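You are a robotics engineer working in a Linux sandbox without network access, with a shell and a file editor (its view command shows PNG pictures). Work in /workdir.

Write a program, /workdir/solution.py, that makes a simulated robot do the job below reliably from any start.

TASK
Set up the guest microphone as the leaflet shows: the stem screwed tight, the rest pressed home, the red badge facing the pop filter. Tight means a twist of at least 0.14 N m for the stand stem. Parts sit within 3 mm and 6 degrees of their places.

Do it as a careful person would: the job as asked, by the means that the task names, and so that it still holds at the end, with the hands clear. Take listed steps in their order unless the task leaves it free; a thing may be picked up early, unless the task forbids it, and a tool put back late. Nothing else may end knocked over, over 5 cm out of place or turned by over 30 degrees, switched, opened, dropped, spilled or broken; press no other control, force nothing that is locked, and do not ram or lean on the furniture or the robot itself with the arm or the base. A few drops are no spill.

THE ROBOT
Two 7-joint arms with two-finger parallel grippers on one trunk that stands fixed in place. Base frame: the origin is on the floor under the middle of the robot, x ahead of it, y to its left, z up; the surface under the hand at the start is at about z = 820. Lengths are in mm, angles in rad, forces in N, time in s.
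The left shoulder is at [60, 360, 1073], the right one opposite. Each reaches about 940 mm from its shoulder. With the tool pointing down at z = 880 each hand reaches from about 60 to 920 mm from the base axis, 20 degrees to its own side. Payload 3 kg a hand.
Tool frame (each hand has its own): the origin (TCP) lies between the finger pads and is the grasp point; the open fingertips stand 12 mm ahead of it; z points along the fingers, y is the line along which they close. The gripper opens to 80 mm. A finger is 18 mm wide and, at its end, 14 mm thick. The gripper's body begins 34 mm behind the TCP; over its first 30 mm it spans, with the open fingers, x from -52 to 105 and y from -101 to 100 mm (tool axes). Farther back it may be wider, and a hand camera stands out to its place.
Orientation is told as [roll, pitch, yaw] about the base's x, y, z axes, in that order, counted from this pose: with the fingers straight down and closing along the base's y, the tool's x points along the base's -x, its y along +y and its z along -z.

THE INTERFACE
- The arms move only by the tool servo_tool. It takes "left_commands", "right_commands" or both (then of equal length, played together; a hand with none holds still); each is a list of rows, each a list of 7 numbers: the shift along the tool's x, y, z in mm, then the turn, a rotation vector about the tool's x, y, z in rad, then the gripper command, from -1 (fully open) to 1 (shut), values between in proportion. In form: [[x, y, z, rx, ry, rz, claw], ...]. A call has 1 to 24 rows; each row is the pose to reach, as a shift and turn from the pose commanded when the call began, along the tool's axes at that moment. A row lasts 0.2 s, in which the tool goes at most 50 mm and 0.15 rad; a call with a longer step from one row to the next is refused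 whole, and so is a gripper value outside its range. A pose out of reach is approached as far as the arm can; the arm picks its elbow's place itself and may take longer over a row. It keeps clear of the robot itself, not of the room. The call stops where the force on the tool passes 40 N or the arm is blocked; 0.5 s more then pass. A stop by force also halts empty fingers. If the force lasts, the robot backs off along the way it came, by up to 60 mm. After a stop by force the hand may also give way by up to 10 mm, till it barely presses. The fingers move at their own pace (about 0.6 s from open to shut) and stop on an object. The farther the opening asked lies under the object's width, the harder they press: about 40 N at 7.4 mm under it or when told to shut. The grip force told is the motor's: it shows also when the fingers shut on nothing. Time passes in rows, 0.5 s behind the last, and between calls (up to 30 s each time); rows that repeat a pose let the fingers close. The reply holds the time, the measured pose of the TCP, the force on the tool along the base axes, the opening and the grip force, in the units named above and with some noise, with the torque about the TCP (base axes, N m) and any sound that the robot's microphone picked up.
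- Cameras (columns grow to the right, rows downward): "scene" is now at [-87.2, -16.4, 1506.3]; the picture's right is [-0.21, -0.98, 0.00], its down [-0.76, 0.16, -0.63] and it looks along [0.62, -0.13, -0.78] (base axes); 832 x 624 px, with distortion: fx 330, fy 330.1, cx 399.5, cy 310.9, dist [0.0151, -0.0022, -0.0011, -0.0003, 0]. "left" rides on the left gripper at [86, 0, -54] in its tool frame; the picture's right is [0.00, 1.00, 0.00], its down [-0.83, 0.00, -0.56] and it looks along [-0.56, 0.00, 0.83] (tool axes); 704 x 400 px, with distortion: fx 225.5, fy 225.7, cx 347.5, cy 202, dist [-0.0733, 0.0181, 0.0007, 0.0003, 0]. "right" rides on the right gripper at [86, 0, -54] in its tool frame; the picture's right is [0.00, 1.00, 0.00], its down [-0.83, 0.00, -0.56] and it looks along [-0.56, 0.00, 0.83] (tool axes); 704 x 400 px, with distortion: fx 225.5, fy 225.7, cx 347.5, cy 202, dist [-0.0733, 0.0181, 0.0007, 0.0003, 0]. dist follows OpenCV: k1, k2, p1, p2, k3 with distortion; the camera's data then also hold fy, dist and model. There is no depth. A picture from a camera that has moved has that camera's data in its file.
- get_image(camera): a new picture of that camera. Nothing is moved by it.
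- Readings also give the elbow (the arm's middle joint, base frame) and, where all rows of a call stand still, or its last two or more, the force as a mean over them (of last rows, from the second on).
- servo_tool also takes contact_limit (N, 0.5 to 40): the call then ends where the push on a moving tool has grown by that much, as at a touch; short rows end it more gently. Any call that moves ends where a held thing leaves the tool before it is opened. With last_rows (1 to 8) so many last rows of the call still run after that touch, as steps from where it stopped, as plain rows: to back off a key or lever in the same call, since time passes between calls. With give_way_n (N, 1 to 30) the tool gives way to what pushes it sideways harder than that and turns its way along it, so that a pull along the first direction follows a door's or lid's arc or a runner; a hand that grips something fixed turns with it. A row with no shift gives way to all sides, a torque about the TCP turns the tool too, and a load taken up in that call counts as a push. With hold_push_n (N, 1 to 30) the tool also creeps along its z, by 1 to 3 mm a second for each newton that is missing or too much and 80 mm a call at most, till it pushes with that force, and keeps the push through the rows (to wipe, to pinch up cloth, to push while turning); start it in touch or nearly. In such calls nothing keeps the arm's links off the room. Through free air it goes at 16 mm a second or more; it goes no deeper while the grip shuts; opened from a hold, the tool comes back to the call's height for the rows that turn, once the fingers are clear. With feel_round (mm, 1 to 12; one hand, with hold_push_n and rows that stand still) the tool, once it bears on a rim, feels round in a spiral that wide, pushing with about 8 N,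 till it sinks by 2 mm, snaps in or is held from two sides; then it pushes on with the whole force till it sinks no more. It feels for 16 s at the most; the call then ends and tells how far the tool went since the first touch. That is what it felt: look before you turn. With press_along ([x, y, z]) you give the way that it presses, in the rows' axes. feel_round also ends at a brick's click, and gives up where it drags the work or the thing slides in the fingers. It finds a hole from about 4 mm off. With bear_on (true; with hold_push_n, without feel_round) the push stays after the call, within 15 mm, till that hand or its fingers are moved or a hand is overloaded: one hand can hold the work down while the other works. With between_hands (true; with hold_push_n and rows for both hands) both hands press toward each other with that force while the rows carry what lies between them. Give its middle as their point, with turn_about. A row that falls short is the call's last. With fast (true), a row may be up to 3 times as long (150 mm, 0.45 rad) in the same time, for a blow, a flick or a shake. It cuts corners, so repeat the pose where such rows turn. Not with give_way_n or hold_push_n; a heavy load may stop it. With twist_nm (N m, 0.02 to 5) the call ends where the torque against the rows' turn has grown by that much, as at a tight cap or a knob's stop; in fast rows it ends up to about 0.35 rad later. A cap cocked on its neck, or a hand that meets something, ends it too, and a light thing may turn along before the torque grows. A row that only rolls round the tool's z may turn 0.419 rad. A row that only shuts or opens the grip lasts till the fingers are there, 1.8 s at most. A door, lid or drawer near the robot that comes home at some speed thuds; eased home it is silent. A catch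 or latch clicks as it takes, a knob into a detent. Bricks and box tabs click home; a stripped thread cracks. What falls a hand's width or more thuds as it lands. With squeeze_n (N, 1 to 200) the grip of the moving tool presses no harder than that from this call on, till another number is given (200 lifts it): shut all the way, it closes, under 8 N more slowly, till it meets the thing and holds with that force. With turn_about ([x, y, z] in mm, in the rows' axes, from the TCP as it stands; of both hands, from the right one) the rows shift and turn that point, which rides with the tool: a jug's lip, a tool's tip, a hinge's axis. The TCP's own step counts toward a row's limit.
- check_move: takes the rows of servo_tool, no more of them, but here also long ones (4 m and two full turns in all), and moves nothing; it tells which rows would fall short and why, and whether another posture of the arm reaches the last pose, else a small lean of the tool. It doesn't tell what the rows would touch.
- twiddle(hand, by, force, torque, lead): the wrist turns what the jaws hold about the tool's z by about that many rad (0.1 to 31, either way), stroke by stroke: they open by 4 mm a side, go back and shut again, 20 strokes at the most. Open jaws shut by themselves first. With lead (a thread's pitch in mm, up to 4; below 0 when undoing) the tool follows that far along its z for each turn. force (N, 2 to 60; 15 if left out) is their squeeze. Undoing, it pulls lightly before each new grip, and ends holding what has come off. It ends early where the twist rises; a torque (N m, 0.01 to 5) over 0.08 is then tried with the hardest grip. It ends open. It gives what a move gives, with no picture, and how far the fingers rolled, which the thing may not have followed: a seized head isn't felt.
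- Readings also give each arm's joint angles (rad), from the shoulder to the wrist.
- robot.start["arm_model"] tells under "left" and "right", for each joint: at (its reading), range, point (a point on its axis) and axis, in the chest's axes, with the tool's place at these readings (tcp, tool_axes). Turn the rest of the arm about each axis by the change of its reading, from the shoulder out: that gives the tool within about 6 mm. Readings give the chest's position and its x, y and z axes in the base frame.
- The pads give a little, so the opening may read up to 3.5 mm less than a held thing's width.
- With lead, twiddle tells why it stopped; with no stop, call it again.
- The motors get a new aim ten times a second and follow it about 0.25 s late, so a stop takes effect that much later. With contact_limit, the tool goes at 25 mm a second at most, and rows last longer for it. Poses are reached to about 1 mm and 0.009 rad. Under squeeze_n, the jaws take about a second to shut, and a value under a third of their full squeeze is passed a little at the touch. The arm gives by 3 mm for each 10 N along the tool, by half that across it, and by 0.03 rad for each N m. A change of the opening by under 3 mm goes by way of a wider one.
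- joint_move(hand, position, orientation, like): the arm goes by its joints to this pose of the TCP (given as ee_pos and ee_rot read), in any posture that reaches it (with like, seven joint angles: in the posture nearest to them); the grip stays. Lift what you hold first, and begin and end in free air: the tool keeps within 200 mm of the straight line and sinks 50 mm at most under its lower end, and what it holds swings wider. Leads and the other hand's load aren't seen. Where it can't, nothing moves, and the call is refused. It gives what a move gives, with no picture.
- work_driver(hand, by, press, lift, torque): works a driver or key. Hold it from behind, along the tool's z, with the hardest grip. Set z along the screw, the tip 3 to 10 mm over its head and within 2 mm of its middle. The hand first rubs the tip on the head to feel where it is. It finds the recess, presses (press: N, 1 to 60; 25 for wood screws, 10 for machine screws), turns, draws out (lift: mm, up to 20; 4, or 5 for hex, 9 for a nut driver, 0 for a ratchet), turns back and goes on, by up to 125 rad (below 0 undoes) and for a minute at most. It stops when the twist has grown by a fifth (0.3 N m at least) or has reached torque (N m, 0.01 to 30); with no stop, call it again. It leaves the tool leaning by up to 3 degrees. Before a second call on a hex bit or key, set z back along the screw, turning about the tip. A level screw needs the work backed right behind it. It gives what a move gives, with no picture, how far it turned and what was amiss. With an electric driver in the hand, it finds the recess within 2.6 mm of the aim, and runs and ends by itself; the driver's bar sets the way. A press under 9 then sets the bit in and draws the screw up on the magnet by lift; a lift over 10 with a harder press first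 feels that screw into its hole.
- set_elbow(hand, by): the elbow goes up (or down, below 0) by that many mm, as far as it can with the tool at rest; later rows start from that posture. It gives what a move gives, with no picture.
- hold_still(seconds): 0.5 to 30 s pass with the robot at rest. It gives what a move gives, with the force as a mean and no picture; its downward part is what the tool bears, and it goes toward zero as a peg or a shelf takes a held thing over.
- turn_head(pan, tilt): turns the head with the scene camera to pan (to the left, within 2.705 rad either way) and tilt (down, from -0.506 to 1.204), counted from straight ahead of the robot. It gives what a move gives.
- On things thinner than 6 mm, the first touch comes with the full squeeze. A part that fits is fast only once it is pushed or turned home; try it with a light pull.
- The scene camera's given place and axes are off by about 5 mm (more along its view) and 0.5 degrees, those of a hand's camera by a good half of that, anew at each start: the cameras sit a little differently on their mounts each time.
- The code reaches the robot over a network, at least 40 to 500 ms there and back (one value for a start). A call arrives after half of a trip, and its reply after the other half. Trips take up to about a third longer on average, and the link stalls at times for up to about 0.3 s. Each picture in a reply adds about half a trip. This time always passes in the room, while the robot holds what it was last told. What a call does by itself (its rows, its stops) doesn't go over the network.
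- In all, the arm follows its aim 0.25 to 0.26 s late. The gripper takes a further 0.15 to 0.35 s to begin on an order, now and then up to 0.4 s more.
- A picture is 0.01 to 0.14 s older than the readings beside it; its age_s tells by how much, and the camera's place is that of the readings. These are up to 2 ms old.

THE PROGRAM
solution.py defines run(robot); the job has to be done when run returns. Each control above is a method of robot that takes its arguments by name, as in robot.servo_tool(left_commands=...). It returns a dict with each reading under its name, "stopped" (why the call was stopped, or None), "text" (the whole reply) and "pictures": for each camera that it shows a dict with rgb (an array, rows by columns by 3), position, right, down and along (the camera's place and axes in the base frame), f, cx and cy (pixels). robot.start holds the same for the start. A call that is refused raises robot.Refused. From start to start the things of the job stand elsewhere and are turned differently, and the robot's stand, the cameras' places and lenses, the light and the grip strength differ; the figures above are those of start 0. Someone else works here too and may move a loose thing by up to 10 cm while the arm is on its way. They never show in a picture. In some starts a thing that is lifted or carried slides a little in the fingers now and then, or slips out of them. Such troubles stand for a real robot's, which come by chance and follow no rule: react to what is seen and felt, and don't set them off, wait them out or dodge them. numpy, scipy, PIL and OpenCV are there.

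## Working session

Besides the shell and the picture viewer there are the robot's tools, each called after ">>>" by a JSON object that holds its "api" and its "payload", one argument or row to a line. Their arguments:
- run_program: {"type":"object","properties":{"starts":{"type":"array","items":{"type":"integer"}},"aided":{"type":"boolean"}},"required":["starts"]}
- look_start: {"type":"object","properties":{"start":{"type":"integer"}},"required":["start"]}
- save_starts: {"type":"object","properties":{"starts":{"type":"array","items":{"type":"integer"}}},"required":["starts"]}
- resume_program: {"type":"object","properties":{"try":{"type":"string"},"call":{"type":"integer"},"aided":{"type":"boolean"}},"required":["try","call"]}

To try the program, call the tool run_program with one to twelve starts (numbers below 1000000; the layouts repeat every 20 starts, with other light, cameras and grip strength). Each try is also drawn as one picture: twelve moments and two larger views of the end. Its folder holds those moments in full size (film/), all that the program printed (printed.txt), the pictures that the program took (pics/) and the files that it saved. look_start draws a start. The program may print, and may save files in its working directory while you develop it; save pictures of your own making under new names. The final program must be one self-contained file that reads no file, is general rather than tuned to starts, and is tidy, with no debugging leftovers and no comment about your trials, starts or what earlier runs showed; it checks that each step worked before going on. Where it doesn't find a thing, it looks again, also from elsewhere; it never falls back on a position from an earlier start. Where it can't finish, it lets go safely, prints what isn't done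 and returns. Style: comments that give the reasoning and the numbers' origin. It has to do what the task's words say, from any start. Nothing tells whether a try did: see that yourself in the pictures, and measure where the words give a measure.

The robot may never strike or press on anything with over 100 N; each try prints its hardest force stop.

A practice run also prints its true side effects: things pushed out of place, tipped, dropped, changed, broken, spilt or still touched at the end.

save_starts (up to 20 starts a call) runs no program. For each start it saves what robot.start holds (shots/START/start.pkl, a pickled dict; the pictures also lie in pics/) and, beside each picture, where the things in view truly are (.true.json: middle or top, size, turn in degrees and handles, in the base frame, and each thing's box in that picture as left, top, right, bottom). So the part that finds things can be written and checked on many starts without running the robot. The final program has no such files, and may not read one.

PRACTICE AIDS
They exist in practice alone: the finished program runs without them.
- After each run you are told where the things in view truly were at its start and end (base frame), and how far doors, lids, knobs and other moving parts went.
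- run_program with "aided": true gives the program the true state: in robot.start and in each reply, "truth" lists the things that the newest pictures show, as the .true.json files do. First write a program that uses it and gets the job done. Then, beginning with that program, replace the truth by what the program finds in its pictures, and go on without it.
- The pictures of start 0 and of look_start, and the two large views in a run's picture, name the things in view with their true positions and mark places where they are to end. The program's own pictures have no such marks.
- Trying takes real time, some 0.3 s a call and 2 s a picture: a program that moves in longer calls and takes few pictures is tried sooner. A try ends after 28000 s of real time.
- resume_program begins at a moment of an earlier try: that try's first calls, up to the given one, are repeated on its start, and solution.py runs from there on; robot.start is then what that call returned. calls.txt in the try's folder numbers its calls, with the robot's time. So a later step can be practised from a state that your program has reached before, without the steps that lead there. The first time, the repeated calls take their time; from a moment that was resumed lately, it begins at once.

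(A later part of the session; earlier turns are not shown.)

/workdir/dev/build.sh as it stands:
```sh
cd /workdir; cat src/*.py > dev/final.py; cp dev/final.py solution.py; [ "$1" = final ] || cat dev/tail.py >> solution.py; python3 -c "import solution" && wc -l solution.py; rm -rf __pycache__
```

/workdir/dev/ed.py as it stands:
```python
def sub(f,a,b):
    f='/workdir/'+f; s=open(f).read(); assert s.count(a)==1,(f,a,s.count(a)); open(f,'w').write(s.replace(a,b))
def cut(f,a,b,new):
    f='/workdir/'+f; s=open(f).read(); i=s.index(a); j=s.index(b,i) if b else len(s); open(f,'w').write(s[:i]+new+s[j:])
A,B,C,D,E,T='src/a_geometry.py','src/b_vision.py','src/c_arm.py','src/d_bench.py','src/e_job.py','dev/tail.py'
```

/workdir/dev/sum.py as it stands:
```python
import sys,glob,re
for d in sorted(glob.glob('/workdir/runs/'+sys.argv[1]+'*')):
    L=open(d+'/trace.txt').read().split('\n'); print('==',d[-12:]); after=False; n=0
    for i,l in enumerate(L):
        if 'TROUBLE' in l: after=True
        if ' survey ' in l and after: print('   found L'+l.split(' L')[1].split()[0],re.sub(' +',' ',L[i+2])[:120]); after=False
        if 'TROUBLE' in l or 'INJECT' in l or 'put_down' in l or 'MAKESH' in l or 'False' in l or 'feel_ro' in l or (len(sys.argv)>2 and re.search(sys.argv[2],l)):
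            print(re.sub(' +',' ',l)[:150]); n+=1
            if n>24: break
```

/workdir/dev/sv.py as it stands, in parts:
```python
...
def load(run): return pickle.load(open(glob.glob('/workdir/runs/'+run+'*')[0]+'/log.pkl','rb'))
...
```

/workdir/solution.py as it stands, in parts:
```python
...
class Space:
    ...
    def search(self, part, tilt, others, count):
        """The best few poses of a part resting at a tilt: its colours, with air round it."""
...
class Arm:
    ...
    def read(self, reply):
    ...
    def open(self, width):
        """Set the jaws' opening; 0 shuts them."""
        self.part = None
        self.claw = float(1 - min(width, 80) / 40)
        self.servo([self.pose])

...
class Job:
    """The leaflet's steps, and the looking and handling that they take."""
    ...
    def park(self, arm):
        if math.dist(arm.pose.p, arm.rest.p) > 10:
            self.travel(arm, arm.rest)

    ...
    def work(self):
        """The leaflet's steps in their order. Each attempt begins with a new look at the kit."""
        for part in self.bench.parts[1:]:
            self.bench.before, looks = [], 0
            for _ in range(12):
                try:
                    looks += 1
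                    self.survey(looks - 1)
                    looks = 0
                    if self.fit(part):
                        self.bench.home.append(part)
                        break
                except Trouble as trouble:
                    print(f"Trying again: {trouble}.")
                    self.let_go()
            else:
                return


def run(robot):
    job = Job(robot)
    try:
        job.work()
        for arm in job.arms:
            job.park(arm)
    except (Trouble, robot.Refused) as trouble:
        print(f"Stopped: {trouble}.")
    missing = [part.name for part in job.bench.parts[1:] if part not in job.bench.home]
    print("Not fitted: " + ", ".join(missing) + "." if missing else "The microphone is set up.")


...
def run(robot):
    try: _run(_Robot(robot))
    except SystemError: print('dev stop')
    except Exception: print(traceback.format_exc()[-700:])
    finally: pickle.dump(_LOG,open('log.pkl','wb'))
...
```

>>> {"api": "resume_program", "payload": {
  "try": "033_start60",
  "call": 38,
  "aided": true
}}

```text
start 60: the program ran to its end; ended at 905 s after 385 calls; force stops 0; side effects: none; picture: runs/035_start60/film.png
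truly, at the start (base frame, mm): guest microphone middle [403.0, -289.0, 884.0], turned -73.0 degrees; stand stem middle [358.0, -223.0, 855.0], turned -69.0 degrees; shock mount middle [526.0, -36.0, 845.0], turned -77.0 degrees; foam hood middle [414.0, -388.0, 851.0], turned 108.0 degrees; pop filter middle [462.0, 80.0, 827.0], turned -90.0 degrees; tumbler middle [700.0, 0.0, 1368.0], turned -90.0 degrees; spray bottle trigger middle [222.0, -645.0, 1045.0], turned to -0.0 degrees (shut 0.0, open 20.0); water jug middle [630.0, 230.0, 925.0], turned -90.0 degrees; leaflet middle [698.0, -130.0, 953.0], turned -91.0 degrees; on air switch middle [808.0, -515.0, 1120.0], turned to -0.0 degrees (shut 0.0, open 24.0); teaspoon middle [420.0, 220.0, 827.0], turned -5.0 degrees; microphone foot middle [470.0, -165.0, 845.0], turned -90.0 degrees; mug middle [315.0, -660.0, 867.0], turned 110.0 degrees; mug middle [430.0, 320.0, 867.0], turned 180.0 degrees; spray bottle middle [185.0, -645.0, 955.0], turned -180.0 degrees; script sheet middle [455.0, -720.0, 820.0], its own corners [[369.0, -815.0, 820.0], [516.0, -833.0, 821.0], [541.0, -625.0, 820.0], [394.0, -607.0, 820.0]], 100% lying open
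truly, at the end (base frame, mm): guest microphone middle [470.0, -165.0, 988.0], turned -88.0 degrees; stand stem middle [470.0, -165.0, 882.0], turned -51.0 degrees; shock mount middle [470.0, -165.0, 929.0], turned -72.0 degrees; foam hood middle [470.0, -165.0, 1034.0], turned 96.0 degrees; pop filter middle [414.0, -165.0, 955.0], turned -91.0 degrees; mug middle [430.0, 320.0, 867.0], turned 180.0 degrees; spray bottle trigger middle [222.0, -645.0, 1045.0], turned to -0.0 degrees (shut 0.0, open 20.0); teaspoon middle [420.0, 220.0, 827.0], turned -5.0 degrees; kettle switch middle [563.0, 513.0, 858.0], turned to 0.0 degrees (shut 0.0, open 14.0); water jug middle [630.0, 230.0, 925.0], turned -90.0 degrees; microphone foot middle [470.0, -165.0, 845.0], turned -90.0 degrees; spray bottle middle [185.0, -645.0, 955.0], turned -180.0 degrees; kettle middle [660.0, 537.0, 934.0], turned -90.0 degrees; mug middle [315.0, -660.0, 867.0], turned 110.0 degrees; mug middle [730.0, 270.0, 1369.0], turned 140.0 degrees; kettle base plug middle [808.0, 380.0, 980.0], turned -90.0 degrees
truly, parts that move: spray bottle trigger turns from 0 (shut) to 20 (open) degrees: -0 at the start, -0 to -0 on the way, -0 at the end; on air switch turns from 0 (shut) to 24 (open) degrees: -0 at the start, -0 to -0 on the way, -0 at the end; cards drawer slides from 0 (shut) to 300 (open) mm: 0 at the start, 0 to 0 on the way, 0 at the end; kettle lid turns from 0 (shut) to 82 (open) degrees: -0 at the start, -0 to -0 on the way, -0 at the end; kettle switch turns from 0 (shut) to 14 (open) degrees: 0 at the start, 0 to 0 on the way, 0 at the end; cleaning drawer slides from 0 (shut) to 300 (open) mm: 0 at the start, 0 to 0 on the way, 0 at the end; stationery drawer slides from 0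 (shut) to 300 (open) mm: 0 at the start, 0 to 0 on the way, 0 at the end
Trying again: the foam hood is not where it was.
The microphone is set up.
```

```bash
cd /workdir && python3 dev/sum.py 035 "joint_m|leant" | head -30
```

```text
== /035_start60
 100.9 TROUBLE the hands have no room at the stem | stem T[431 -276 833] y-145 t90
 148.4 put_down right #37 L8 [377.6 -44.9 983.6]
   found L14  stem at [ 443.2 -268.2 832. ] tilt 89.8 spin -144.3 T[443 -268 833] y-145 t90
 208.6 pick stem #66 L16 MAKESHIFT right yaw 126 pitch 10 w 23.5 g 25 clear 8
 228.3 put_down right #77 L16 [334.3 46.4 877.6]
 701.5 TROUBLE the foam hood is not where it was | foam hood T[483 -369 851] y107 t0
   found L73  foam hood at [ 483.4 -369. 851. ] tilt 0.0 spin -0.0 T[483 -369 851] y107 t0
 800.9 #332 joint_m l positio=[381.3, -88.9, 1179.8] orienta=[0, 0, 0] like=[0.95, 0, 0, 1.8, 0, 1.3, 0.95] [381.1, -89.3, 1179.6] y0 w 80.0 | 
```

```bash
cd /workdir && awk '$2 ~ /^#(33[0-6])$/' runs/035_start60/all.txt | sed 's/  */ /g; s/positio=.*0.95\] //' | cut -c1-150; echo 3 > dev/home.txt
```

```text
 792.7 #330 servo_tool right [382.0, -381.5, 1140.0] [-0. -0. 0.] [ 0.1 -0.8 -0.1 2.6 -0.1 1.3 0. ] [-99.7, -385.8, 1356.4] 79.9 0.1 [0.1, 0.0, -0.5] 
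 796.0 #331 servo_tool left [381.3, -88.9, 1179.8] [ 0. -0. 0.] [-1.4 0. 2.4 1.8 -0. 1.3 1. ] [108.0, 306.4, 1392.3] 80.0 0.0 [0.8, 0.6, 0.2] 
 800.9 #332 joint_move left [381.1, -89.3, 1179.6] [0. 0. 0.] [ 0.7 -0. 0.2 1.8 0. 1.4 0.9] [100.2, 297.4, 1393.4] 80.0 0.1 [0.5, 0.8, -0.4] 
 804.1 #333 servo_tool left [380.2, 381.1, 1138.7] [-0. 0. -0.] [ 0.4 -0.8 -0.3 2.6 -0.2 1.4 0.2] [-94.3, 447.4, 1346.7] 80.0 0.1 [-0.6, -0.3, -0.4] 
 807.6 #334 servo_tool left [420.9, 34.4, 1089.2] [ 0. 0. -57.] [ 0.8 -0.2 -0.1 2.2 -0. 1.1 -0.2] [78.6, 354.4, 1399.6] 80.0 0.0 [0.7, -0.2, 0.5] 
 811.6 #336 servo_tool left [355.2, -133.8, 1070.7] [-0. 0. 14.] [ 0.9 0.1 0.1 2. -0. 1.1 1.3] [119.7, 270.1, 1380.3] 80.0 0.0 [-0.2, -0.1, 0.5] 
```

>>> {"api": "resume_program", "payload": {
  "try": "033_start69",
  "call": 405,
  "aided": true
}}

```text
start 69: the program ran to its end; ended at 1337 s after 219 calls; force stops 0; side effects: none; picture: runs/036_start69/film.png
truly, at the start (base frame, mm): guest microphone middle [504.0, -203.0, 884.0], turned 150.0 degrees; stand stem middle [526.0, 44.0, 855.0], turned 20.0 degrees; shock mount middle [599.0, 65.0, 845.0], turned -91.0 degrees; foam hood middle [610.0, -229.0, 851.0], turned -92.0 degrees; pop filter middle [584.0, 186.0, 827.0], turned -90.0 degrees; microphone foot middle [570.0, -65.0, 845.0], turned -90.0 degrees; teaspoon middle [520.0, 320.0, 827.0], turned -5.0 degrees; leaflet middle [800.0, -102.0, 953.0], turned -89.0 degrees; mug middle [530.0, 420.0, 867.0], turned 180.0 degrees; water jug middle [730.0, 330.0, 925.0], turned -90.0 degrees; tumbler middle [800.0, 200.0, 1368.0], turned -90.0 degrees; spray bottle trigger middle [322.0, -545.0, 1045.0], turned to -0.0 degrees (shut 0.0, open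 20.0); tumbler middle [800.0, 100.0, 1368.0], turned -90.0 degrees; cards drawer middle [563.0, -36.0, 691.0], slid to 0.0 (shut 0.0, open 300.0); mug middle [415.0, -560.0, 867.0], turned 110.0 degrees; spray bottle middle [285.0, -545.0, 955.0], turned 180.0 degrees
truly, at the end (base frame, mm): guest microphone middle [570.0, -65.0, 988.0], turned -91.0 degrees; stand stem middle [570.0, -66.0, 882.0], turned 73.0 degrees; shock mount middle [570.0, -66.0, 929.0], turned -115.0 degrees; foam hood middle [570.0, -65.0, 1034.0], turned -49.0 degrees; pop filter middle [514.0, -65.0, 954.0], turned -90.0 degrees; spray bottle trigger middle [322.0, -545.0, 1045.0], turned to -0.0 degrees (shut 0.0, open 20.0); spray bottle middle [285.0, -545.0, 955.0], turned 180.0 degrees; mug middle [530.0, 420.0, 867.0], turned 180.0 degrees; mug middle [415.0, -560.0, 867.0], turned 110.0 degrees; teaspoon middle [520.0, 320.0, 827.0], turned -5.0 degrees; tumbler middle [280.0, -635.0, 866.0], turned -90.0 degrees; water jug middle [730.0, 330.0, 925.0], turned -90.0 degrees; coaster middle [405.0, -675.0, 823.0], turned -73.0 degrees; script sheet middle [555.0, -620.0, 820.0], its own corners [[469.0, -715.0, 820.0], [615.0, -733.0, 821.0], [641.0, -525.0, 820.0], [494.0, -507.0, 820.0]], 100% lying open
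truly, parts that move: spray bottle trigger turns from 0 (shut) to 20 (open) degrees: -0 at the start, -0 to -0 on the way, -0 at the end; cards drawer slides from 0 (shut) to 300 (open) mm: 0 at the start, 0 to 0 on the way, 0 at the end; cleaning drawer slides from 0 (shut) to 300 (open) mm: 0 at the start, 0 to 0 on the way, 0 at the end; on air switch turns from 0 (shut) to 24 (open) degrees: -0 at the start, -0 to -0 on the way, -0 at the end; stationery drawer slides from 0 (shut) to 300 (open) mm: 0 at the start, 0 to 0 on the way, 0 at the end
Trying again: the foam hood is not where it was.
The microphone is set up.
```

```bash
cd /workdir && python3 dev/sum.py 036 "joint_m|leant" | head -30; echo 0 > dev/home.txt
```

```text
== /036_start69
 951.0 pick foam hood #31 L7 MAKESHIFT left yaw 1 pitch -60 w 54.1 g 38 clear 17
 969.1 put_down left #39 L7 [404.1 32.6 876.9]
 996.0 #50 joint_m l positio=[380.0, -88.7, 1179.6] orienta=[0, 0, 0] like=[0.95, 0, 0, 1.8, 0, 1.3, 0.95] [380.6, -88.7, 1179.7] y0 w 80.2 | 
1046.3 TROUBLE the foam hood is not where it was | foam hood T[560 81 848] y-71 t90
   found L20  foam hood at [560.6 82.2 847.6] tilt 88.0 spin 106.5 T[560 81 848] y-71 t90
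1111.8 pick foam hood #99 L22 MAKESHIFT left yaw -161 pitch 10 w 53.0 g 38 clear 20
1126.8 put_down left #106 L22 [415.5 34.6 879.8]
```

```bash
cd /workdir && rm -f dev/home.txt dev/drop.txt && python3 - <<'E'
exec(open('dev/ed.py').read())
sub(E,'''                except Trouble as trouble:
                    print(f"Trying again: {trouble}.")''','''                except (Trouble, self.robot.Refused) as trouble:
                    print(f"Trying again: {trouble}.")''')
cut(E,'def run(robot):',None,'''def run(robot):
    job = Job(robot)
    job.work()
    for arm in job.arms:
        try:
            job.park(arm)
        except (Trouble, robot.Refused) as trouble:
            print(f"The {arm.name} hand stays where it is: {trouble}.")
    missing = [part.name for part in job.bench.parts[1:] if part not in job.bench.home]
    print("Not fitted: " + ", ".join(missing) + "." if missing else "The microphone is set up.")
''')
E
sh dev/build.sh final; python3 - <<'E'
import ast,re
s=open('/workdir/solution.py').read(); t=ast.parse(s)
names=[n.name for n in ast.walk(t) if isinstance(n,(ast.FunctionDef,ast.ClassDef))]+[x.id for n in t.body if isinstance(n,ast.Assign) for x in n.targets if isinstance(x,ast.Name)]
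attrs={n.attr for n in ast.walk(t) if isinstance(n,ast.Attribute) and isinstance(n.ctx,ast.Store)}
print('unused:',[n for n in set(names)|attrs if len(re.findall(r'\b'+n+r'\b',s))<2])
print([l for l in s.split('\n') if re.search(r'\b(open\(["\']|pickle|truth|trial[s ]|start \d|runs?\b)',l) and '#' in l])
E
mkdir -p dev/src_036 && cp src/*.py dev/src_036/
```

```text
1416 solution.py
unused: ['__matmul__', 'run', '__call__']
[]
```

>>> {"api": "run_program", "payload": {
  "starts": [200,201,202,203,204,205,206,207,208,209]
}}

```text
start 200: the program ran to its end; ended at 637 s after 290 calls; force stops 0; side effects: none; picture: runs/037_start200/film.png
truly, at the start (base frame, mm): guest microphone middle [403.0, -289.0, 884.0], turned -73.0 degrees; stand stem middle [358.0, -223.0, 855.0], turned -69.0 degrees; shock mount middle [526.0, -36.0, 845.0], turned -77.0 degrees; foam hood middle [414.0, -388.0, 851.0], turned 108.0 degrees; pop filter middle [462.0, 80.0, 827.0], turned -90.0 degrees; tumbler middle [700.0, 0.0, 1368.0], turned -90.0 degrees; tumbler middle [700.0, 100.0, 1368.0], turned -90.0 degrees; spray bottle trigger middle [222.0, -645.0, 1045.0], turned to -0.0 degrees (shut 0.0, open 20.0); leaflet middle [698.0, -130.0, 953.0], turned -91.0 degrees; succulent middle [710.0, -230.0, 1374.0], turned -90.0 degrees; on air switch middle [808.0, -515.0, 1120.0], turned to -0.0 degrees (shut 0.0, open 24.0); mug middle [315.0, -660.0, 867.0], turned 110.0 degrees; microphone foot middle [470.0, -165.0, 845.0], turned -90.0 degrees; water jug middle [630.0, 230.0, 925.0], turned -90.0 degrees; script sheet middle [455.0, -720.0, 820.0], its own corners [[369.0, -815.0, 820.0], [516.0, -833.0, 821.0], [541.0, -625.0, 820.0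], [394.0, -607.0, 820.0]], 100% lying open; spray bottle middle [185.0, -645.0, 955.0], turned -180.0 degrees
truly, at the end (base frame, mm): guest microphone middle [470.0, -166.0, 988.0], turned -90.0 degrees; stand stem middle [470.0, -165.0, 882.0], turned -164.0 degrees; shock mount middle [470.0, -165.0, 929.0], turned -77.0 degrees; foam hood middle [470.0, -166.0, 1034.0], turned 117.0 degrees; pop filter middle [414.0, -165.0, 954.0], turned -91.0 degrees; mug middle [430.0, 320.0, 867.0], turned 180.0 degrees; spray bottle trigger middle [222.0, -645.0, 1045.0], turned to -0.0 degrees (shut 0.0, open 20.0); teaspoon middle [420.0, 220.0, 827.0], turned -5.0 degrees; kettle switch middle [563.0, 513.0, 858.0], turned to 0.0 degrees (shut 0.0, open 14.0); water jug middle [630.0, 230.0, 925.0], turned -90.0 degrees; microphone foot middle [470.0, -165.0, 845.0], turned -90.0 degrees; mug middle [685.0, 455.0, 1369.0], turned -110.0 degrees; spray bottle middle [185.0, -645.0, 955.0], turned -180.0 degrees; kettle middle [660.0, 537.0, 934.0], turned -90.0 degrees; mug middle [315.0, -660.0, 867.0], turned 110.0 degrees; succulent middle [710.0, -230.0, 1374.0], turned -90.0 degrees
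truly, parts that move: spray bottle trigger turns from 0 (shut) to 20 (open) degrees: -0 at the start, -0 to -0 on the way, -0 at the end; on air switch turns from 0 (shut) to 24 (open) degrees: -0 at the start, -0 to -0 on the way, -0 at the end; kettle lid turns from 0 (shut) to 82 (open) degrees: -0 at the start, -0 to -0 on the way, -0 at the end; kettle switch turns from 0 (shut) to 14 (open) degrees: 0 at the start, 0 to 0 on the way, 0 at the end; cards drawer slides from 0 (shut) to 300 (open) mm: 0 at the start, 0 to 0 on the way, 0 at the end; cleaning drawer slides from 0 (shut) to 300 (open) mm: 0 at the start, 0 to 0 on the way, 0 at the end; stationery drawer slides from 0 (shut) to 300 (open) mm: 0 at the start, 0 to 0 on the way, 0 at the end
The microphone is set up.

start 201: the program ran to its end; ended at 521 s after 279 calls; force stops 0; side effects: none; picture: runs/037_start201/film.png
truly, at the start (base frame, mm): guest microphone middle [392.0, -263.0, 884.0], turned -100.0 degrees; stand stem middle [359.0, 56.0, 855.0], turned 56.0 degrees; shock mount middle [535.0, -218.0, 845.0], turned -82.0 degrees; foam hood middle [497.0, -305.0, 851.0], turned -86.0 degrees; pop filter middle [476.0, 184.0, 827.0], turned -89.0 degrees; water jug middle [630.0, 330.0, 925.0], turned -90.0 degrees; tumbler middle [700.0, 100.0, 1368.0], turned -90.0 degrees; leaflet middle [699.0, -65.0, 953.0], turned -90.0 degrees; teaspoon middle [420.0, 320.0, 827.0], turned -5.0 degrees; microphone foot middle [470.0, -65.0, 845.0], turned -90.0 degrees; spray bottle trigger middle [222.0, -545.0, 1045.0], turned to -0.0 degrees (shut 0.0, open 20.0); mug middle [430.0, 420.0, 867.0], turned 180.0 degrees; mug middle [315.0, -560.0, 867.0],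 turned 110.0 degrees; spray bottle middle [185.0, -545.0, 955.0], turned 180.0 degrees; script sheet middle [455.0, -620.0, 820.0], its own corners [[369.0, -715.0, 820.0], [515.0, -733.0, 821.0], [541.0, -525.0, 820.0], [394.0, -507.0, 820.0]], 100% lying open; kettle base plug middle [808.0, 480.0, 980.0], turned -90.0 degrees
truly, at the end (base frame, mm): guest microphone middle [469.0, -66.0, 988.0], turned -92.0 degrees; stand stem middle [470.0, -66.0, 882.0], turned 89.0 degrees; shock mount middle [470.0, -66.0, 929.0], turned -98.0 degrees; foam hood middle [469.0, -66.0, 1034.0], turned -77.0 degrees; pop filter middle [414.0, -65.0, 954.0], turned -92.0 degrees; spray bottle trigger middle [222.0, -545.0, 1045.0], turned to -0.0 degrees (shut 0.0, open 20.0); mug middle [430.0, 420.0, 867.0], turned 180.0 degrees; teaspoon middle [420.0, 320.0, 827.0], turned -5.0 degrees; spray bottle middle [185.0, -545.0, 955.0], turned 180.0 degrees; water jug middle [630.0, 330.0, 925.0], turned -90.0 degrees; mug middle [315.0, -560.0, 867.0], turned 110.0 degrees; script sheet middle [455.0, -620.0, 820.0], its own corners [[369.0, -715.0, 820.0], [515.0, -733.0, 821.0], [541.0, -525.0, 820.0], [394.0, -507.0, 820.0]], 100% lying open; kettle switch middle [564.0, 612.0, 858.0], turned to 0.0 degrees (shut 0.0, open 14.0); tumbler middle [700.0, 200.0, 1368.0], turned -90.0 degrees; on air switch middle [808.0, -415.0, 1120.0], turned to -0.0 degrees (shut 0.0, open 24.0); coaster middle [305.0, -675.0, 823.0], turned -73.0 degrees
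truly, parts that move: spray bottle trigger turns from 0 (shut) to 20 (open) degrees: -0 at the start, -0 to -0 on the way, -0 at the end; kettle switch turns from 0 (shut) to 14 (open) degrees: 0 at the start, 0 to 0 on the way, 0 at the end; kettle lid turns from 0 (shut) to 82 (open) degrees: -0 at the start, -0 to -0 on the way, -0 at the end; on air switch turns from 0 (shut) to 24 (open) degrees: -0 at the start, -0 to -0 on the way, -0 at the end; cards drawer slides from 0 (shut) to 300 (open) mm: 0 at the start, 0 to 0 on the way, 0 at the end; cleaning drawer slides from 0 (shut) to 300 (open) mm: 0 at the start, 0 to 0 on the way, 0 at the end; stationery drawer slides from 0 (shut) to 300 (open) mm: 0 at the start, 0 to 0 on the way, 0 at the end
The microphone is set up.

start 202: the program ran to its end; ended at 608 s after 284 calls; force stops 0; side effects: none; picture: runs/037_start202/film.png
truly, at the start (base frame, mm): guest microphone middle [639.0, -248.0, 884.0], turned -27.0 degrees; stand stem middle [606.0, 45.0, 855.0], turned 83.0 degrees; shock mount middle [760.0, 63.0, 845.0], turned 106.0 degrees; foam hood middle [773.0, -227.0, 851.0], turned -142.0 degrees; pop filter middle [700.0, 178.0, 827.0], turned -92.0 degrees; teaspoon middle [670.0, 320.0, 827.0], turned -5.0 degrees; mug middle [680.0, 420.0, 867.0], turned 180.0 degrees; spray bottle trigger middle [472.0, -545.0, 1045.0], turned to -0.0 degrees (shut 0.0, open 20.0); water jug middle [880.0, 330.0, 925.0], turned -90.0 degrees; spray bottle middle [435.0, -545.0, 955.0], turned 180.0 degrees; mug middle [565.0, -560.0, 867.0], turned 110.0 degrees; tumbler middle [950.0, 200.0, 1368.0], turned -90.0 degrees; microphone foot middle [720.0, -65.0, 845.0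], turned -90.0 degrees; kettle switch middle [814.0, 612.0, 858.0], turned to 0.0 degrees (shut 0.0, open 14.0)
truly, at the end (base frame, mm): guest microphone middle [721.0, -65.0, 988.0], turned -89.0 degrees; stand stem middle [720.0, -65.0, 882.0], turned 135.0 degrees; shock mount middle [720.0, -65.0, 929.0], turned 80.0 degrees; foam hood middle [721.0, -65.0, 1034.0], turned -152.0 degrees; pop filter middle [664.0, -65.0, 954.0], turned -91.0 degrees; spray bottle trigger middle [472.0, -545.0, 1045.0], turned to -0.0 degrees (shut 0.0, open 20.0); spray bottle middle [435.0, -545.0, 955.0], turned 180.0 degrees; mug middle [565.0, -560.0, 867.0], turned 110.0 degrees; tumbler middle [430.0, -635.0, 866.0], turned -90.0 degrees; mug middle [680.0, 420.0, 867.0], turned 180.0 degrees; cleaning cloth middle [252.0, -627.0, 821.0], its own corners [[143.0, -527.0, 821.0], [156.0, -734.0, 821.0], [355.0, -723.0, 821.0], [342.0, -517.0, 822.0]], 100% lying open; teaspoon middle [670.0, 320.0, 827.0], turned -5.0 degrees
truly, parts that move: spray bottle trigger turns from 0 (shut) to 20 (open) degrees: -0 at the start, -0 to -0 on the way, -0 at the end; kettle switch turns from 0 (shut) to 14 (open) degrees: 0 at the start, 0 to 0 on the way, 0 at the end; cards drawer slides from 0 (shut) to 300 (open) mm: 0 at the start, 0 to 0 on the way, 0 at the end; on air switch turns from 0 (shut) to 24 (open) degrees: -0 at the start, -0 to -0 on the way, -0 at the end; cleaning drawer slides from 0 (shut) to 300 (open) mm: 0 at the start, 0 to 0 on the way, 0 at the end; stationery drawer slides from 0 (shut) to 300 (open) mm: 0 at the start, 0 to 0 on the way, 0 at the end
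The microphone is set up.

start 203: the program ran to its end; ended at 595 s after 279 calls; force stops 0; side effects: none; picture: runs/037_start203/film.png
truly, at the start (base frame, mm): guest microphone middle [410.0, -200.0, 884.0], turned 90.0 degrees; stand stem middle [455.0, 51.0, 855.0], turned -125.0 degrees; shock mount middle [555.0, 67.0, 845.0], turned -85.0 degrees; foam hood middle [540.0, -240.0, 851.0], turned 121.0 degrees; pop filter middle [459.0, 175.0, 827.0], turned -86.0 degrees; water jug middle [630.0, 330.0, 925.0], turned -90.0 degrees; tumbler middle [700.0, 200.0, 1368.0], turned -90.0 degrees; tumbler middle [700.0, 100.0, 1368.0], turned -90.0 degrees; microphone foot middle [470.0, -65.0, 845.0], turned -90.0 degrees; leaflet middle [702.0, -42.0, 953.0], turned -90.0 degrees; teaspoon middle [420.0, 320.0, 827.0], turned -5.0 degrees; mug middle [430.0, 420.0, 867.0], turned 180.0 degrees; succulent middle [710.0, -130.0, 1374.0], turned -90.0 degrees; spray bottle trigger middle [222.0, -545.0, 1045.0], turned to -0.0 degrees (shut 0.0, open 20.0); mug middle [730.0, 370.0, 1369.0], turned 140.0 degrees; mug middle [315.0, -560.0, 867.0], turned 110.0 degrees
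truly, at the end (base frame, mm): guest microphone middle [470.0, -65.0, 988.0], turned -90.0 degrees; stand stem middle [470.0, -65.0, 882.0], turned -33.0 degrees; shock mount middle [470.0, -65.0, 929.0], turned -85.0 degrees; foam hood middle [470.0, -65.0, 1034.0], turned 111.0 degrees; pop filter middle [414.0, -65.0, 954.0], turned -90.0 degrees; spray bottle trigger middle [222.0, -545.0, 1045.0], turned to -0.0 degrees (shut 0.0, open 20.0); mug middle [430.0, 420.0, 867.0], turned 180.0 degrees; teaspoon middle [420.0, 320.0, 827.0], turned -5.0 degrees; water jug middle [630.0, 330.0, 925.0], turned -90.0 degrees; spray bottle middle [185.0, -545.0, 955.0], turned 180.0 degrees; mug middle [315.0, -560.0, 867.0], turned 110.0 degrees; script sheet middle [455.0, -620.0, 820.0], its own corners [[369.0, -715.0, 820.0], [515.0, -733.0, 821.0], [541.0, -525.0, 820.0], [394.0, -507.0, 820.0]], 100% lying open; kettle switch middle [564.0, 612.0, 858.0], turned to 0.0 degrees (shut 0.0, open 14.0); mug middle [730.0, 370.0, 1369.0], turned 140.0 degrees; tumbler middle [700.0, 200.0, 1368.0], turned -90.0 degrees; mug middle [685.0, 555.0, 1369.0], turned -110.0 degrees
truly, parts that move: spray bottle trigger turns from 0 (shut) to 20 (open) degrees: -0 at the start, -0 to -0 on the way, -0 at the end; kettle switch turns from 0 (shut) to 14 (open) degrees: 0 at the start, 0 to 0 on the way, 0 at the end; kettle lid turns from 0 (shut) to 82 (open) degrees: -0 at the start, -0 to -0 on the way, -0 at the end; cards drawer slides from 0 (shut) to 300 (open) mm: 0 at the start, 0 to 0 on the way, 0 at the end; on air switch turns from 0 (shut) to 24 (open) degrees: -0 at the start, -0 to -0 on the way, -0 at the end; cleaning drawer slides from 0 (shut) to 300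 (open) mm: 0 at the start, 0 to 0 on the way, 0 at the end; stationery drawer slides from 0 (shut) to 300 (open) mm: 0 at the start, 0 to 0 on the way, 0 at the end
The microphone is set up.

start 204: the program ran to its end; ended at 563 s after 302 calls; force stops 0; side effects: none; picture: runs/037_start204/film.png
truly, at the start (base frame, mm): guest microphone middle [669.0, -214.0, 884.0], turned 99.0 degrees; stand stem middle [552.0, 78.0, 855.0], turned -49.0 degrees; shock mount middle [636.0, 71.0, 845.0], turned 98.0 degrees; foam hood middle [546.0, -193.0, 851.0], turned -27.0 degrees; pop filter middle [598.0, 183.0, 827.0], turned -89.0 degrees; spray bottle trigger middle [372.0, -545.0, 1045.0], turned to -0.0 degrees (shut 0.0, open 20.0); teaspoon middle [570.0, 320.0, 827.0], turned -5.0 degrees; spray bottle middle [335.0, -545.0, 955.0], turned 180.0 degrees; mug middle [580.0, 420.0, 867.0], turned 180.0 degrees; mug middle [465.0, -560.0, 867.0], turned 110.0 degrees; microphone foot middle [620.0, -65.0, 845.0], turned -90.0 degrees; water jug middle [780.0, 330.0, 925.0], turned -90.0 degrees; tumbler middle [850.0, 200.0, 1368.0], turned -90.0 degrees; tumbler middle [850.0, 100.0, 1368.0], turned -90.0 degrees; mug middle [880.0, 370.0, 1369.0], turned 140.0 degrees; script sheet middle [605.0, -620.0, 820.0], its own corners [[519.0, -715.0, 820.0], [665.0, -733.0, 821.0], [691.0, -525.0, 820.0], [544.0, -507.0, 820.0]], 100% lying open
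truly, at the end (base frame, mm): guest microphone middle [620.0, -65.0, 988.0], turned -90.0 degrees; stand stem middle [620.0, -65.0, 882.0], turned 1.0 degrees; shock mount middle [620.0, -65.0, 929.0], turned 69.0 degrees; foam hood middle [620.0, -65.0, 1034.0], turned -42.0 degrees; pop filter middle [564.0, -65.0, 954.0], turned -90.0 degrees; spray bottle trigger middle [372.0, -545.0, 1045.0], turned to -0.0 degrees (shut 0.0, open 20.0); spray bottle middle [335.0, -545.0, 955.0], turned 180.0 degrees; mug middle [465.0, -560.0, 867.0], turned 110.0 degrees; mug middle [580.0, 420.0, 867.0], turned 180.0 degrees; teaspoon middle [570.0, 320.0, 827.0], turned -5.0 degrees; tumbler middle [330.0, -635.0, 866.0], turned -90.0 degrees; coaster middle [455.0, -675.0, 823.0], turned -73.0 degrees
truly, parts that move: spray bottle trigger turns from 0 (shut) to 20 (open) degrees: -0 at the start, -0 to -0 on the way, -0 at the end; cards drawer slides from 0 (shut) to 300 (open) mm: 0 at the start, 0 to 0 on the way, 0 at the end; on air switch turns from 0 (shut) to 24 (open) degrees: -0 at the start, -0 to -0 on the way, -0 at the end; cleaning drawer slides from 0 (shut) to 300 (open) mm: 0 at the start, 0 to 0 on the way, 0 at the end; stationery drawer slides from 0 (shut) to 300 (open) mm: 0 at the start, 0 to 0 on the way, 0 at the end
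The microphone is set up.

start 205: the program ran to its end; ended at 726 s after 344 calls; force stops 0; side effects: none; picture: runs/037_start205/film.png
truly, at the start (base frame, mm): guest microphone middle [424.0, 59.0, 884.0], turned -172.0 degrees; stand stem middle [409.0, -73.0, 855.0], turned 70.0 degrees; shock mount middle [518.0, 66.0, 845.0], turned -102.0 degrees; foam hood middle [569.0, -185.0, 851.0], turned -86.0 degrees; pop filter middle [523.0, 171.0, 827.0], turned -86.0 degrees; succulent middle [760.0, -130.0, 1374.0], turned -90.0 degrees; water jug middle [680.0, 330.0, 925.0], turned -90.0 degrees; teaspoon middle [470.0, 320.0, 827.0], turned -5.0 degrees; mug middle [480.0, 420.0, 867.0], turned 180.0 degrees; microphone foot middle [520.0, -65.0, 845.0], turned -90.0 degrees; tumbler middle [750.0, 200.0, 1368.0], turned -90.0 degrees; leaflet middle [744.0, 10.0, 953.0], turned -90.0 degrees; tumbler middle [750.0, 100.0, 1368.0], turned -90.0 degrees; on air switch middle [858.0, -415.0, 1120.0], turned to -0.0 degrees (shut 0.0, open 24.0); mug middle [780.0, 370.0, 1369.0], turned 140.0 degrees
truly, at the end (base frame, mm): guest microphone middle [521.0, -65.0, 988.0], turned -92.0 degrees; stand stem middle [520.0, -65.0, 882.0], turned 88.0 degrees; shock mount middle [520.0, -65.0, 929.0], turned -53.0 degrees; foam hood middle [521.0, -65.0, 1034.0], turned -77.0 degrees; pop filter middle [464.0, -65.0, 954.0], turned -91.0 degrees; spray bottle trigger middle [272.0, -545.0, 1045.0], turned to -0.0 degrees (shut 0.0, open 20.0); mug middle [480.0, 420.0, 867.0], turned 180.0 degrees; spray bottle middle [235.0, -545.0, 955.0], turned 180.0 degrees; mug middle [365.0, -560.0, 867.0], turned 110.0 degrees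; teaspoon middle [470.0, 320.0, 827.0], turned -5.0 degrees; water jug middle [680.0, 330.0, 925.0], turned -90.0 degrees; tumbler middle [230.0, -635.0, 866.0], turned -90.0 degrees; script sheet middle [505.0, -620.0, 820.0], its own corners [[419.0, -715.0, 820.0], [565.0, -733.0, 821.0], [591.0, -525.0, 820.0], [444.0, -507.0, 820.0]], 100% lying open; kettle switch middle [614.0, 612.0, 858.0], turned to 0.0 degrees (shut 0.0, open 14.0); coaster middle [355.0, -675.0, 823.0], turned -73.0 degrees
truly, parts that move: on air switch turns from 0 (shut) to 24 (open) degrees: -0 at the start, -0 to -0 on the way, -0 at the end; kettle switch turns from 0 (shut) to 14 (open) degrees: 0 at the start, 0 to 0 on the way, 0 at the end; kettle lid turns from 0 (shut) to 82 (open) degrees: -0 at the start, -0 to -0 on the way, -0 at the end; spray bottle trigger turns from 0 (shut) to 20 (open) degrees: -0 at the start, -0 to -0 on the way, -0 at the end; cards drawer slides from 0 (shut) to 300 (open) mm: 0 at the start, 0 to 0 on the way, 0 at the end; cleaning drawer slides from 0 (shut) to 300 (open) mm: 0 at the start, 0 to 0 on the way, 0 at the end; stationery drawer slides from 0 (shut) to 300 (open) mm: 0 at the start, 0 to 0 on the way, 0 at the end
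Trying again: the left hand was stopped on its way.
The microphone is set up.

start 206: the program ran to its end; ended at 909 s after 425 calls; force stops 0; side effects: none; picture: runs/037_start206/film.png
truly, at the start (base frame, mm): guest microphone middle [393.0, -377.0, 884.0], turned 178.0 degrees; stand stem middle [364.0, -185.0, 855.0], turned 52.0 degrees; shock mount middle [526.0, -39.0, 845.0], turned -75.0 degrees; foam hood middle [470.0, -340.0, 851.0], turned 120.0 degrees; pop filter middle [466.0, 68.0, 827.0], turned -95.0 degrees; microphone foot middle [470.0, -165.0, 845.0], turned -90.0 degrees; spray bottle trigger middle [222.0, -645.0, 1045.0], turned to -0.0 degrees (shut 0.0, open 20.0); water jug middle [630.0, 230.0, 925.0], turned -90.0 degrees; leaflet middle [699.0, -165.0, 953.0], turned -90.0 degrees; teaspoon middle [420.0, 220.0, 827.0], turned -5.0 degrees; tumbler middle [700.0, 0.0, 1368.0], turned -90.0 degrees; tumbler middle [700.0, 100.0, 1368.0], turned -90.0 degrees; mug middle [430.0, 320.0, 867.0], turned 180.0 degrees; spray bottle middle [185.0, -645.0, 955.0], turned 180.0 degrees; mug middle [315.0, -660.0, 867.0], turned 110.0 degrees; cards drawer middle [463.0, -136.0, 691.0], slid to 0.0 (shut 0.0, open 300.0)
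truly, at the end (base frame, mm): guest microphone middle [470.0, -166.0, 988.0], turned -91.0 degrees; stand stem middle [469.0, -165.0, 882.0], turned 103.0 degrees; shock mount middle [469.0, -165.0, 929.0], turned -104.0 degrees; foam hood middle [470.0, -166.0, 1034.0], turned 130.0 degrees; pop filter middle [530.0, 125.0, 827.0], turned -101.0 degrees; mug middle [430.0, 320.0, 867.0], turned 180.0 degrees; spray bottle trigger middle [222.0, -645.0, 1045.0], turned to -0.0 degrees (shut 0.0, open 20.0); teaspoon middle [420.0, 220.0, 827.0], turned -5.0 degrees; kettle switch middle [564.0, 512.0, 858.0], turned to 0.0 degrees (shut 0.0, open 14.0); water jug middle [630.0, 230.0, 925.0], turned -90.0 degrees; microphone foot middle [469.0, -165.0, 845.0], turned -90.0 degrees; spray bottle middle [185.0, -645.0, 955.0], turned 180.0 degrees; kettle middle [660.0, 536.0, 934.0], turned -90.0 degrees; mug middle [315.0, -660.0, 867.0], turned 110.0 degrees; succulent middle [710.0, -230.0, 1374.0], turned -90.0 degrees; mug middle [730.0, 270.0, 1369.0], turned 140.0 degrees
truly, parts that move: spray bottle trigger turns from 0 (shut) to 20 (open) degrees: -0 at the start, -0 to -0 on the way, -0 at the end; cards drawer slides from 0 (shut) to 300 (open) mm: 0 at the start, 0 to 0 on the way, 0 at the end; kettle lid turns from 0 (shut) to 82 (open) degrees: -0 at the start, -0 to -0 on the way, -0 at the end; kettle switch turns from 0 (shut) to 14 (open) degrees: 0 at the start, 0 to 0 on the way, 0 at the end; on air switch turns from 0 (shut) to 24 (open) degrees: -0 at the start, -0 to -0 on the way, -0 at the end; cleaning drawer slides from 0 (shut) to 300 (open) mm: 0 at the start, 0 to 0 on the way, 0 at the end; stationery drawer slides from 0 (shut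) to 300 (open) mm: 0 at the start, 0 to 0 on the way, 0 at the end
Trying again: the pop filter is not where it was.
Trying again: the hands have no room at the pop filter.
Trying again: the hands have no room at the pop filter.
Trying again: the hands have no room at the pop filter.
Trying again: the hands have no room at the pop filter.
Trying again: the hands have no room at the pop filter.
Trying again: the hands have no room at the pop filter.
Trying again: the hands have no room at the pop filter.
Trying again: the hands have no room at the pop filter.
Trying again: the hands have no room at the pop filter.
Trying again: the hands have no room at the pop filter.
Trying again: the hands have no room at the pop filter.
Not fitted: pop filter.

start 207: the program ran to its end; ended at 530 s after 297 calls; force stops 0; side effects: none; picture: runs/037_start207/film.png
truly, at the start (base frame, mm): guest microphone middle [468.0, -194.0, 884.0], turned 22.0 degrees; stand stem middle [507.0, 74.0, 855.0], turned -126.0 degrees; shock mount middle [593.0, 77.0, 845.0], turned 0.0 degrees; foam hood middle [586.0, -209.0, 851.0], turned 26.0 degrees; pop filter middle [505.0, 183.0, 827.0], turned -91.0 degrees; water jug middle [680.0, 330.0, 925.0], turned -90.0 degrees; teaspoon middle [470.0, 320.0, 827.0], turned -5.0 degrees; leaflet middle [754.0, -93.0, 953.0], turned -90.0 degrees; mug middle [480.0, 420.0, 867.0], turned 180.0 degrees; tumbler middle [750.0, 200.0, 1368.0], turned -90.0 degrees; succulent middle [760.0, -130.0, 1374.0], turned -90.0 degrees; microphone foot middle [520.0, -65.0, 845.0], turned -90.0 degrees; tumbler middle [750.0, 100.0, 1368.0], turned -90.0 degrees; kettle base plug middle [858.0, 480.0, 980.0], turned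 -90.0 degrees; mug middle [780.0, 370.0, 1369.0], turned 140.0 degrees; kettle base cord middle [825.0, 512.0, 855.0]
truly, at the end (base frame, mm): guest microphone middle [521.0, -65.0, 988.0], turned -88.0 degrees; stand stem middle [520.0, -65.0, 882.0], turned 92.0 degrees; shock mount middle [520.0, -65.0, 929.0], turned 20.0 degrees; foam hood middle [521.0, -65.0, 1034.0], turned 36.0 degrees; pop filter middle [464.0, -65.0, 954.0], turned -90.0 degrees; spray bottle trigger middle [272.0, -545.0, 1045.0], turned to -0.0 degrees (shut 0.0, open 20.0); mug middle [480.0, 420.0, 867.0], turned 180.0 degrees; spray bottle middle [235.0, -545.0, 955.0], turned 180.0 degrees; mug middle [365.0, -560.0, 867.0], turned 110.0 degrees; teaspoon middle [470.0, 320.0, 827.0], turned -5.0 degrees; water jug middle [680.0, 330.0, 925.0], turned -90.0 degrees; tumbler middle [230.0, -635.0, 866.0], turned -90.0 degrees; script sheet middle [505.0, -620.0, 820.0], its own corners [[419.0, -715.0, 820.0], [565.0, -733.0, 821.0], [591.0, -525.0, 820.0], [444.0, -507.0, 820.0]], 100% lying open; coaster middle [355.0, -675.0, 823.0], turned -73.0 degrees; kettle switch middle [614.0, 612.0, 858.0], turned to 0.0 degrees (shut 0.0, open 14.0)
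truly, parts that move: kettle switch turns from 0 (shut) to 14 (open) degrees: 0 at the start, 0 to 0 on the way, 0 at the end; spray bottle trigger turns from 0 (shut) to 20 (open) degrees: -0 at the start, -0 to -0 on the way, -0 at the end; kettle lid turns from 0 (shut) to 82 (open) degrees: -0 at the start, -0 to -0 on the way, -0 at the end; cards drawer slides from 0 (shut) to 300 (open) mm: 0 at the start, 0 to 0 on the way, 0 at the end; on air switch turns from 0 (shut) to 24 (open) degrees: -0 at the start, -0 to -0 on the way, -0 at the end; cleaning drawer slides from 0 (shut) to 300 (open) mm: 0 at the start, 0 to 0 on the way, 0 at the end; stationery drawer slides from 0 (shut) to 300 (open) mm: 0 at the start, 0 to 0 on the way, 0 at the end
The microphone is set up.

start 208: the program ran to its end; ended at 568 s after 293 calls; force stops 0; side effects: none; picture: runs/037_start208/film.png
truly, at the start (base frame, mm): guest microphone middle [323.0, -276.0, 884.0], turned 1.0 degrees; stand stem middle [346.0, -170.0, 855.0], turned 120.0 degrees; shock mount middle [496.0, 68.0, 845.0], turned -64.0 degrees; foam hood middle [488.0, -203.0, 851.0], turned 97.0 degrees; pop filter middle [397.0, 190.0, 827.0], turned -96.0 degrees; water jug middle [580.0, 330.0, 925.0], turned -90.0 degrees; tumbler middle [650.0, 100.0, 1368.0], turned -90.0 degrees; tumbler middle [650.0, 200.0, 1368.0], turned -90.0 degrees; leaflet middle [649.0, -65.0, 953.0], turned -90.0 degrees; microphone foot middle [420.0, -65.0, 845.0], turned -90.0 degrees; teaspoon middle [370.0, 320.0, 827.0], turned -5.0 degrees; succulent middle [660.0, -130.0, 1374.0], turned -90.0 degrees; mug middle [380.0, 420.0, 867.0], turned 180.0 degrees; script sheet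 middle [405.0, -620.0, 820.0], its own corners [[319.0, -715.0, 820.0], [466.0, -733.0, 821.0], [491.0, -525.0, 820.0], [344.0, -507.0, 820.0]], 100% lying open; mug middle [680.0, 370.0, 1369.0], turned 140.0 degrees; mug middle [265.0, -560.0, 867.0], turned 110.0 degrees
truly, at the end (base frame, mm): guest microphone middle [419.0, -65.0, 988.0], turned -89.0 degrees; stand stem middle [418.0, -64.0, 882.0], turned 146.0 degrees; shock mount middle [418.0, -64.0, 929.0], turned -69.0 degrees; foam hood middle [419.0, -65.0, 1034.0], turned 107.0 degrees; pop filter middle [362.0, -64.0, 954.0], turned -91.0 degrees; spray bottle trigger middle [172.0, -545.0, 1045.0], turned to -0.0 degrees (shut 0.0, open 20.0); mug middle [380.0, 420.0, 867.0], turned 180.0 degrees; water jug middle [580.0, 330.0, 925.0], turned -90.0 degrees; teaspoon middle [370.0, 320.0, 827.0], turned -5.0 degrees; mug middle [265.0, -560.0, 867.0], turned 110.0 degrees; spray bottle middle [135.0, -545.0, 955.0], turned -180.0 degrees; kettle lid middle [611.0, 665.0, 1035.0], turned to -0.0 degrees (shut 0.0, open 82.0); mug middle [680.0, 370.0, 1369.0], turned 140.0 degrees; on air switch middle [758.0, -415.0, 1120.0], turned to -0.0 degrees (shut 0.0, open 24.0); kettle switch middle [513.0, 613.0, 858.0], turned to 0.0 degrees (shut 0.0, open 14.0); tumbler middle [650.0, 200.0, 1368.0], turned -90.0 degrees
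truly, parts that move: kettle lid turns from 0 (shut) to 82 (open) degrees: -0 at the start, -0 to -0 on the way, -0 at the end; kettle switch turns from 0 (shut) to 14 (open) degrees: 0 at the start, 0 to 0 on the way, 0 at the end; spray bottle trigger turns from 0 (shut) to 20 (open) degrees: -0 at the start, -0 to -0 on the way, -0 at the end; on air switch turns from 0 (shut) to 24 (open) degrees: -0 at the start, -0 to -0 on the way, -0 at the end; cards drawer slides from 0 (shut) to 300 (open) mm: 0 at the start, 0 to 0 on the way, 0 at the end; cleaning drawer slides from 0 (shut) to 300 (open) mm: 0 at the start, 0 to 0 on the way, 0 at the end; stationery drawer slides from 0 (shut) to 300 (open) mm: 0 at the start, 0 to 0 on the way, 0 at the end
The microphone is set up.

start 209: the program ran to its end; ended at 682 s after 342 calls; force stops 0; side effects: none; picture: runs/037_start209/film.png
truly, at the start (base frame, mm): guest microphone middle [504.0, -203.0, 884.0], turned 150.0 degrees; stand stem middle [526.0, 44.0, 855.0], turned 20.0 degrees; shock mount middle [599.0, 65.0, 845.0], turned -91.0 degrees; foam hood middle [610.0, -229.0, 851.0], turned -92.0 degrees; pop filter middle [584.0, 186.0, 827.0], turned -90.0 degrees; teaspoon middle [520.0, 320.0, 827.0], turned -5.0 degrees; mug middle [530.0, 420.0, 867.0], turned 180.0 degrees; spray bottle trigger middle [322.0, -545.0, 1045.0], turned to -0.0 degrees (shut 0.0, open 20.0); water jug middle [730.0, 330.0, 925.0], turned -90.0 degrees; microphone foot middle [570.0, -65.0, 845.0], turned -90.0 degrees; spray bottle middle [285.0, -545.0, 955.0], turned 180.0 degrees; leaflet middle [800.0, -102.0, 953.0], turned -89.0 degrees; tumbler middle [800.0, 200.0, 1368.0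], turned -90.0 degrees; mug middle [415.0, -560.0, 867.0], turned 110.0 degrees; tumbler middle [800.0, 100.0, 1368.0], turned -90.0 degrees; succulent middle [810.0, -130.0, 1374.0], turned -90.0 degrees
truly, at the end (base frame, mm): guest microphone middle [569.0, -66.0, 988.0], turned -91.0 degrees; stand stem middle [569.0, -66.0, 882.0], turned 76.0 degrees; shock mount middle [569.0, -66.0, 929.0], turned -111.0 degrees; foam hood middle [569.0, -66.0, 1034.0], turned -82.0 degrees; pop filter middle [513.0, -66.0, 954.0], turned -91.0 degrees; spray bottle trigger middle [322.0, -545.0, 1045.0], turned to -0.0 degrees (shut 0.0, open 20.0); spray bottle middle [285.0, -545.0, 955.0], turned 180.0 degrees; mug middle [530.0, 420.0, 867.0], turned 180.0 degrees; mug middle [415.0, -560.0, 867.0], turned 110.0 degrees; teaspoon middle [520.0, 320.0, 827.0], turned -5.0 degrees; tumbler middle [280.0, -635.0, 866.0], turned -90.0 degrees; water jug middle [730.0, 330.0, 925.0], turned -90.0 degrees; coaster middle [405.0, -675.0, 823.0], turned -73.0 degrees; script sheet middle [555.0, -620.0, 820.0], its own corners [[469.0, -715.0, 820.0], [615.0, -733.0, 821.0], [641.0, -525.0, 820.0], [494.0, -507.0, 820.0]], 100% lying open
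truly, parts that move: spray bottle trigger turns from 0 (shut) to 20 (open) degrees: -0 at the start, -0 to -0 on the way, -0 at the end; cards drawer slides from 0 (shut) to 300 (open) mm: 0 at the start, 0 to 0 on the way, 0 at the end; on air switch turns from 0 (shut) to 24 (open) degrees: -0 at the start, -0 to -0 on the way, -0 at the end; cleaning drawer slides from 0 (shut) to 300 (open) mm: 0 at the start, 0 to 0 on the way, 0 at the end; stationery drawer slides from 0 (shut) to 300 (open) mm: 0 at the start, 0 to 0 on the way, 0 at the end
The microphone is set up.
```

```bash
cd /workdir; ls runs/037_start206 runs/037_start206/film | head -30; ls runs/037_start206/pics | tail -14; cat runs/037_start205/printed.txt; python3 - <<'E'
import json,glob
f=glob.glob('/workdir/shots/6/**/*scene*.true.json',recursive=True)[0]
d=json.load(open(f)); d=d if isinstance(d,list) else d.get('things',d)
for t in d:
    if t['name'] in('water jug','mug','teaspoon','pop filter','microphone foot'): print({k:v for k,v in t.items() if k!='box'})
E
```

```text
runs/037_start206:
calls.txt
film
film.png
pics
printed.txt
solution.py

runs/037_start206/film:
00_0s.png
01_21s.png
02_64s.png
03_101s.png
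04_186s.png
05_271s.png
06_324s.png
07_407s.png
08_505s.png
09_627s.png
10_773s.png
11_909s.png
448_right.json
448_right.png
453_left.json
453_left.png
455_left.json
455_left.png
457_left.json
457_left.png
460_right.json
460_right.png
462_right.json
462_right.png
464_right.json
464_right.png
Trying again: the left hand was stopped on its way.
The microphone is set up.
{'name': 'pop filter', 'centre': [466.0, 68.0, 827.0], 'size': [80.0, 14.0, 208.0], 'yaw': -95.0, 'tilt': 90, 'foot_top_z': [820.0, 834.0]}
{'name': 'teaspoon', 'centre': [420.0, 220.0, 827.0], 'size': [140.0, 29.0, 14.0], 'yaw': -5.0, 'tilt': 0, 'foot_top_z': [820.0, 834.0], 'handles': [[401.0, 222.0, 827.0]]}
{'name': 'microphone foot', 'centre': [470.0, -165.0, 845.0], 'size': [144.0, 144.0, 50.0], 'yaw': -90.0, 'tilt': 0, 'foot_top_z': [820.0, 870.0]}
{'name': 'water jug', 'centre': [630.0, 230.0, 925.0], 'size': [175.0, 119.0, 210.0], 'yaw': -90.0, 'tilt': 0, 'foot_top_z': [820.0, 1030.0], 'handles': [[630.0, 150.0, 954.0]]}
{'name': 'mug', 'centre': [430.0, 320.0, 867.0], 'size': [116.0, 78.0, 95.0], 'yaw': 180.0, 'tilt': 0, 'foot_top_z': [820.0, 915.0], 'handles': [[376.0, 320.0, 875.0]]}
{'name': 'mug', 'centre': [315.0, -660.0, 867.0], 'size': [116.0, 78.0, 95.0], 'yaw': 110.0, 'tilt': 0, 'foot_top_z': [820.0, 915.0], 'handles': [[297.0, -610.0, 875.0]]}
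```

```bash
cd /workdir && python3 - <<'E'
from PIL import Image
a=Image.open('runs/037_start206/film/11_909s.png'); b=Image.open('runs/037_start206/pics/453_left.png'); print(a.size,b.size)
w=Image.new('RGB',(a.width+704,max(a.height,400))); w.paste(a,(0,0)); w.paste(b,(a.width,0)); w.thumbnail((1400,700)); w.save('view/a.png')
E
```

```text
(640, 400) (704, 400)
```

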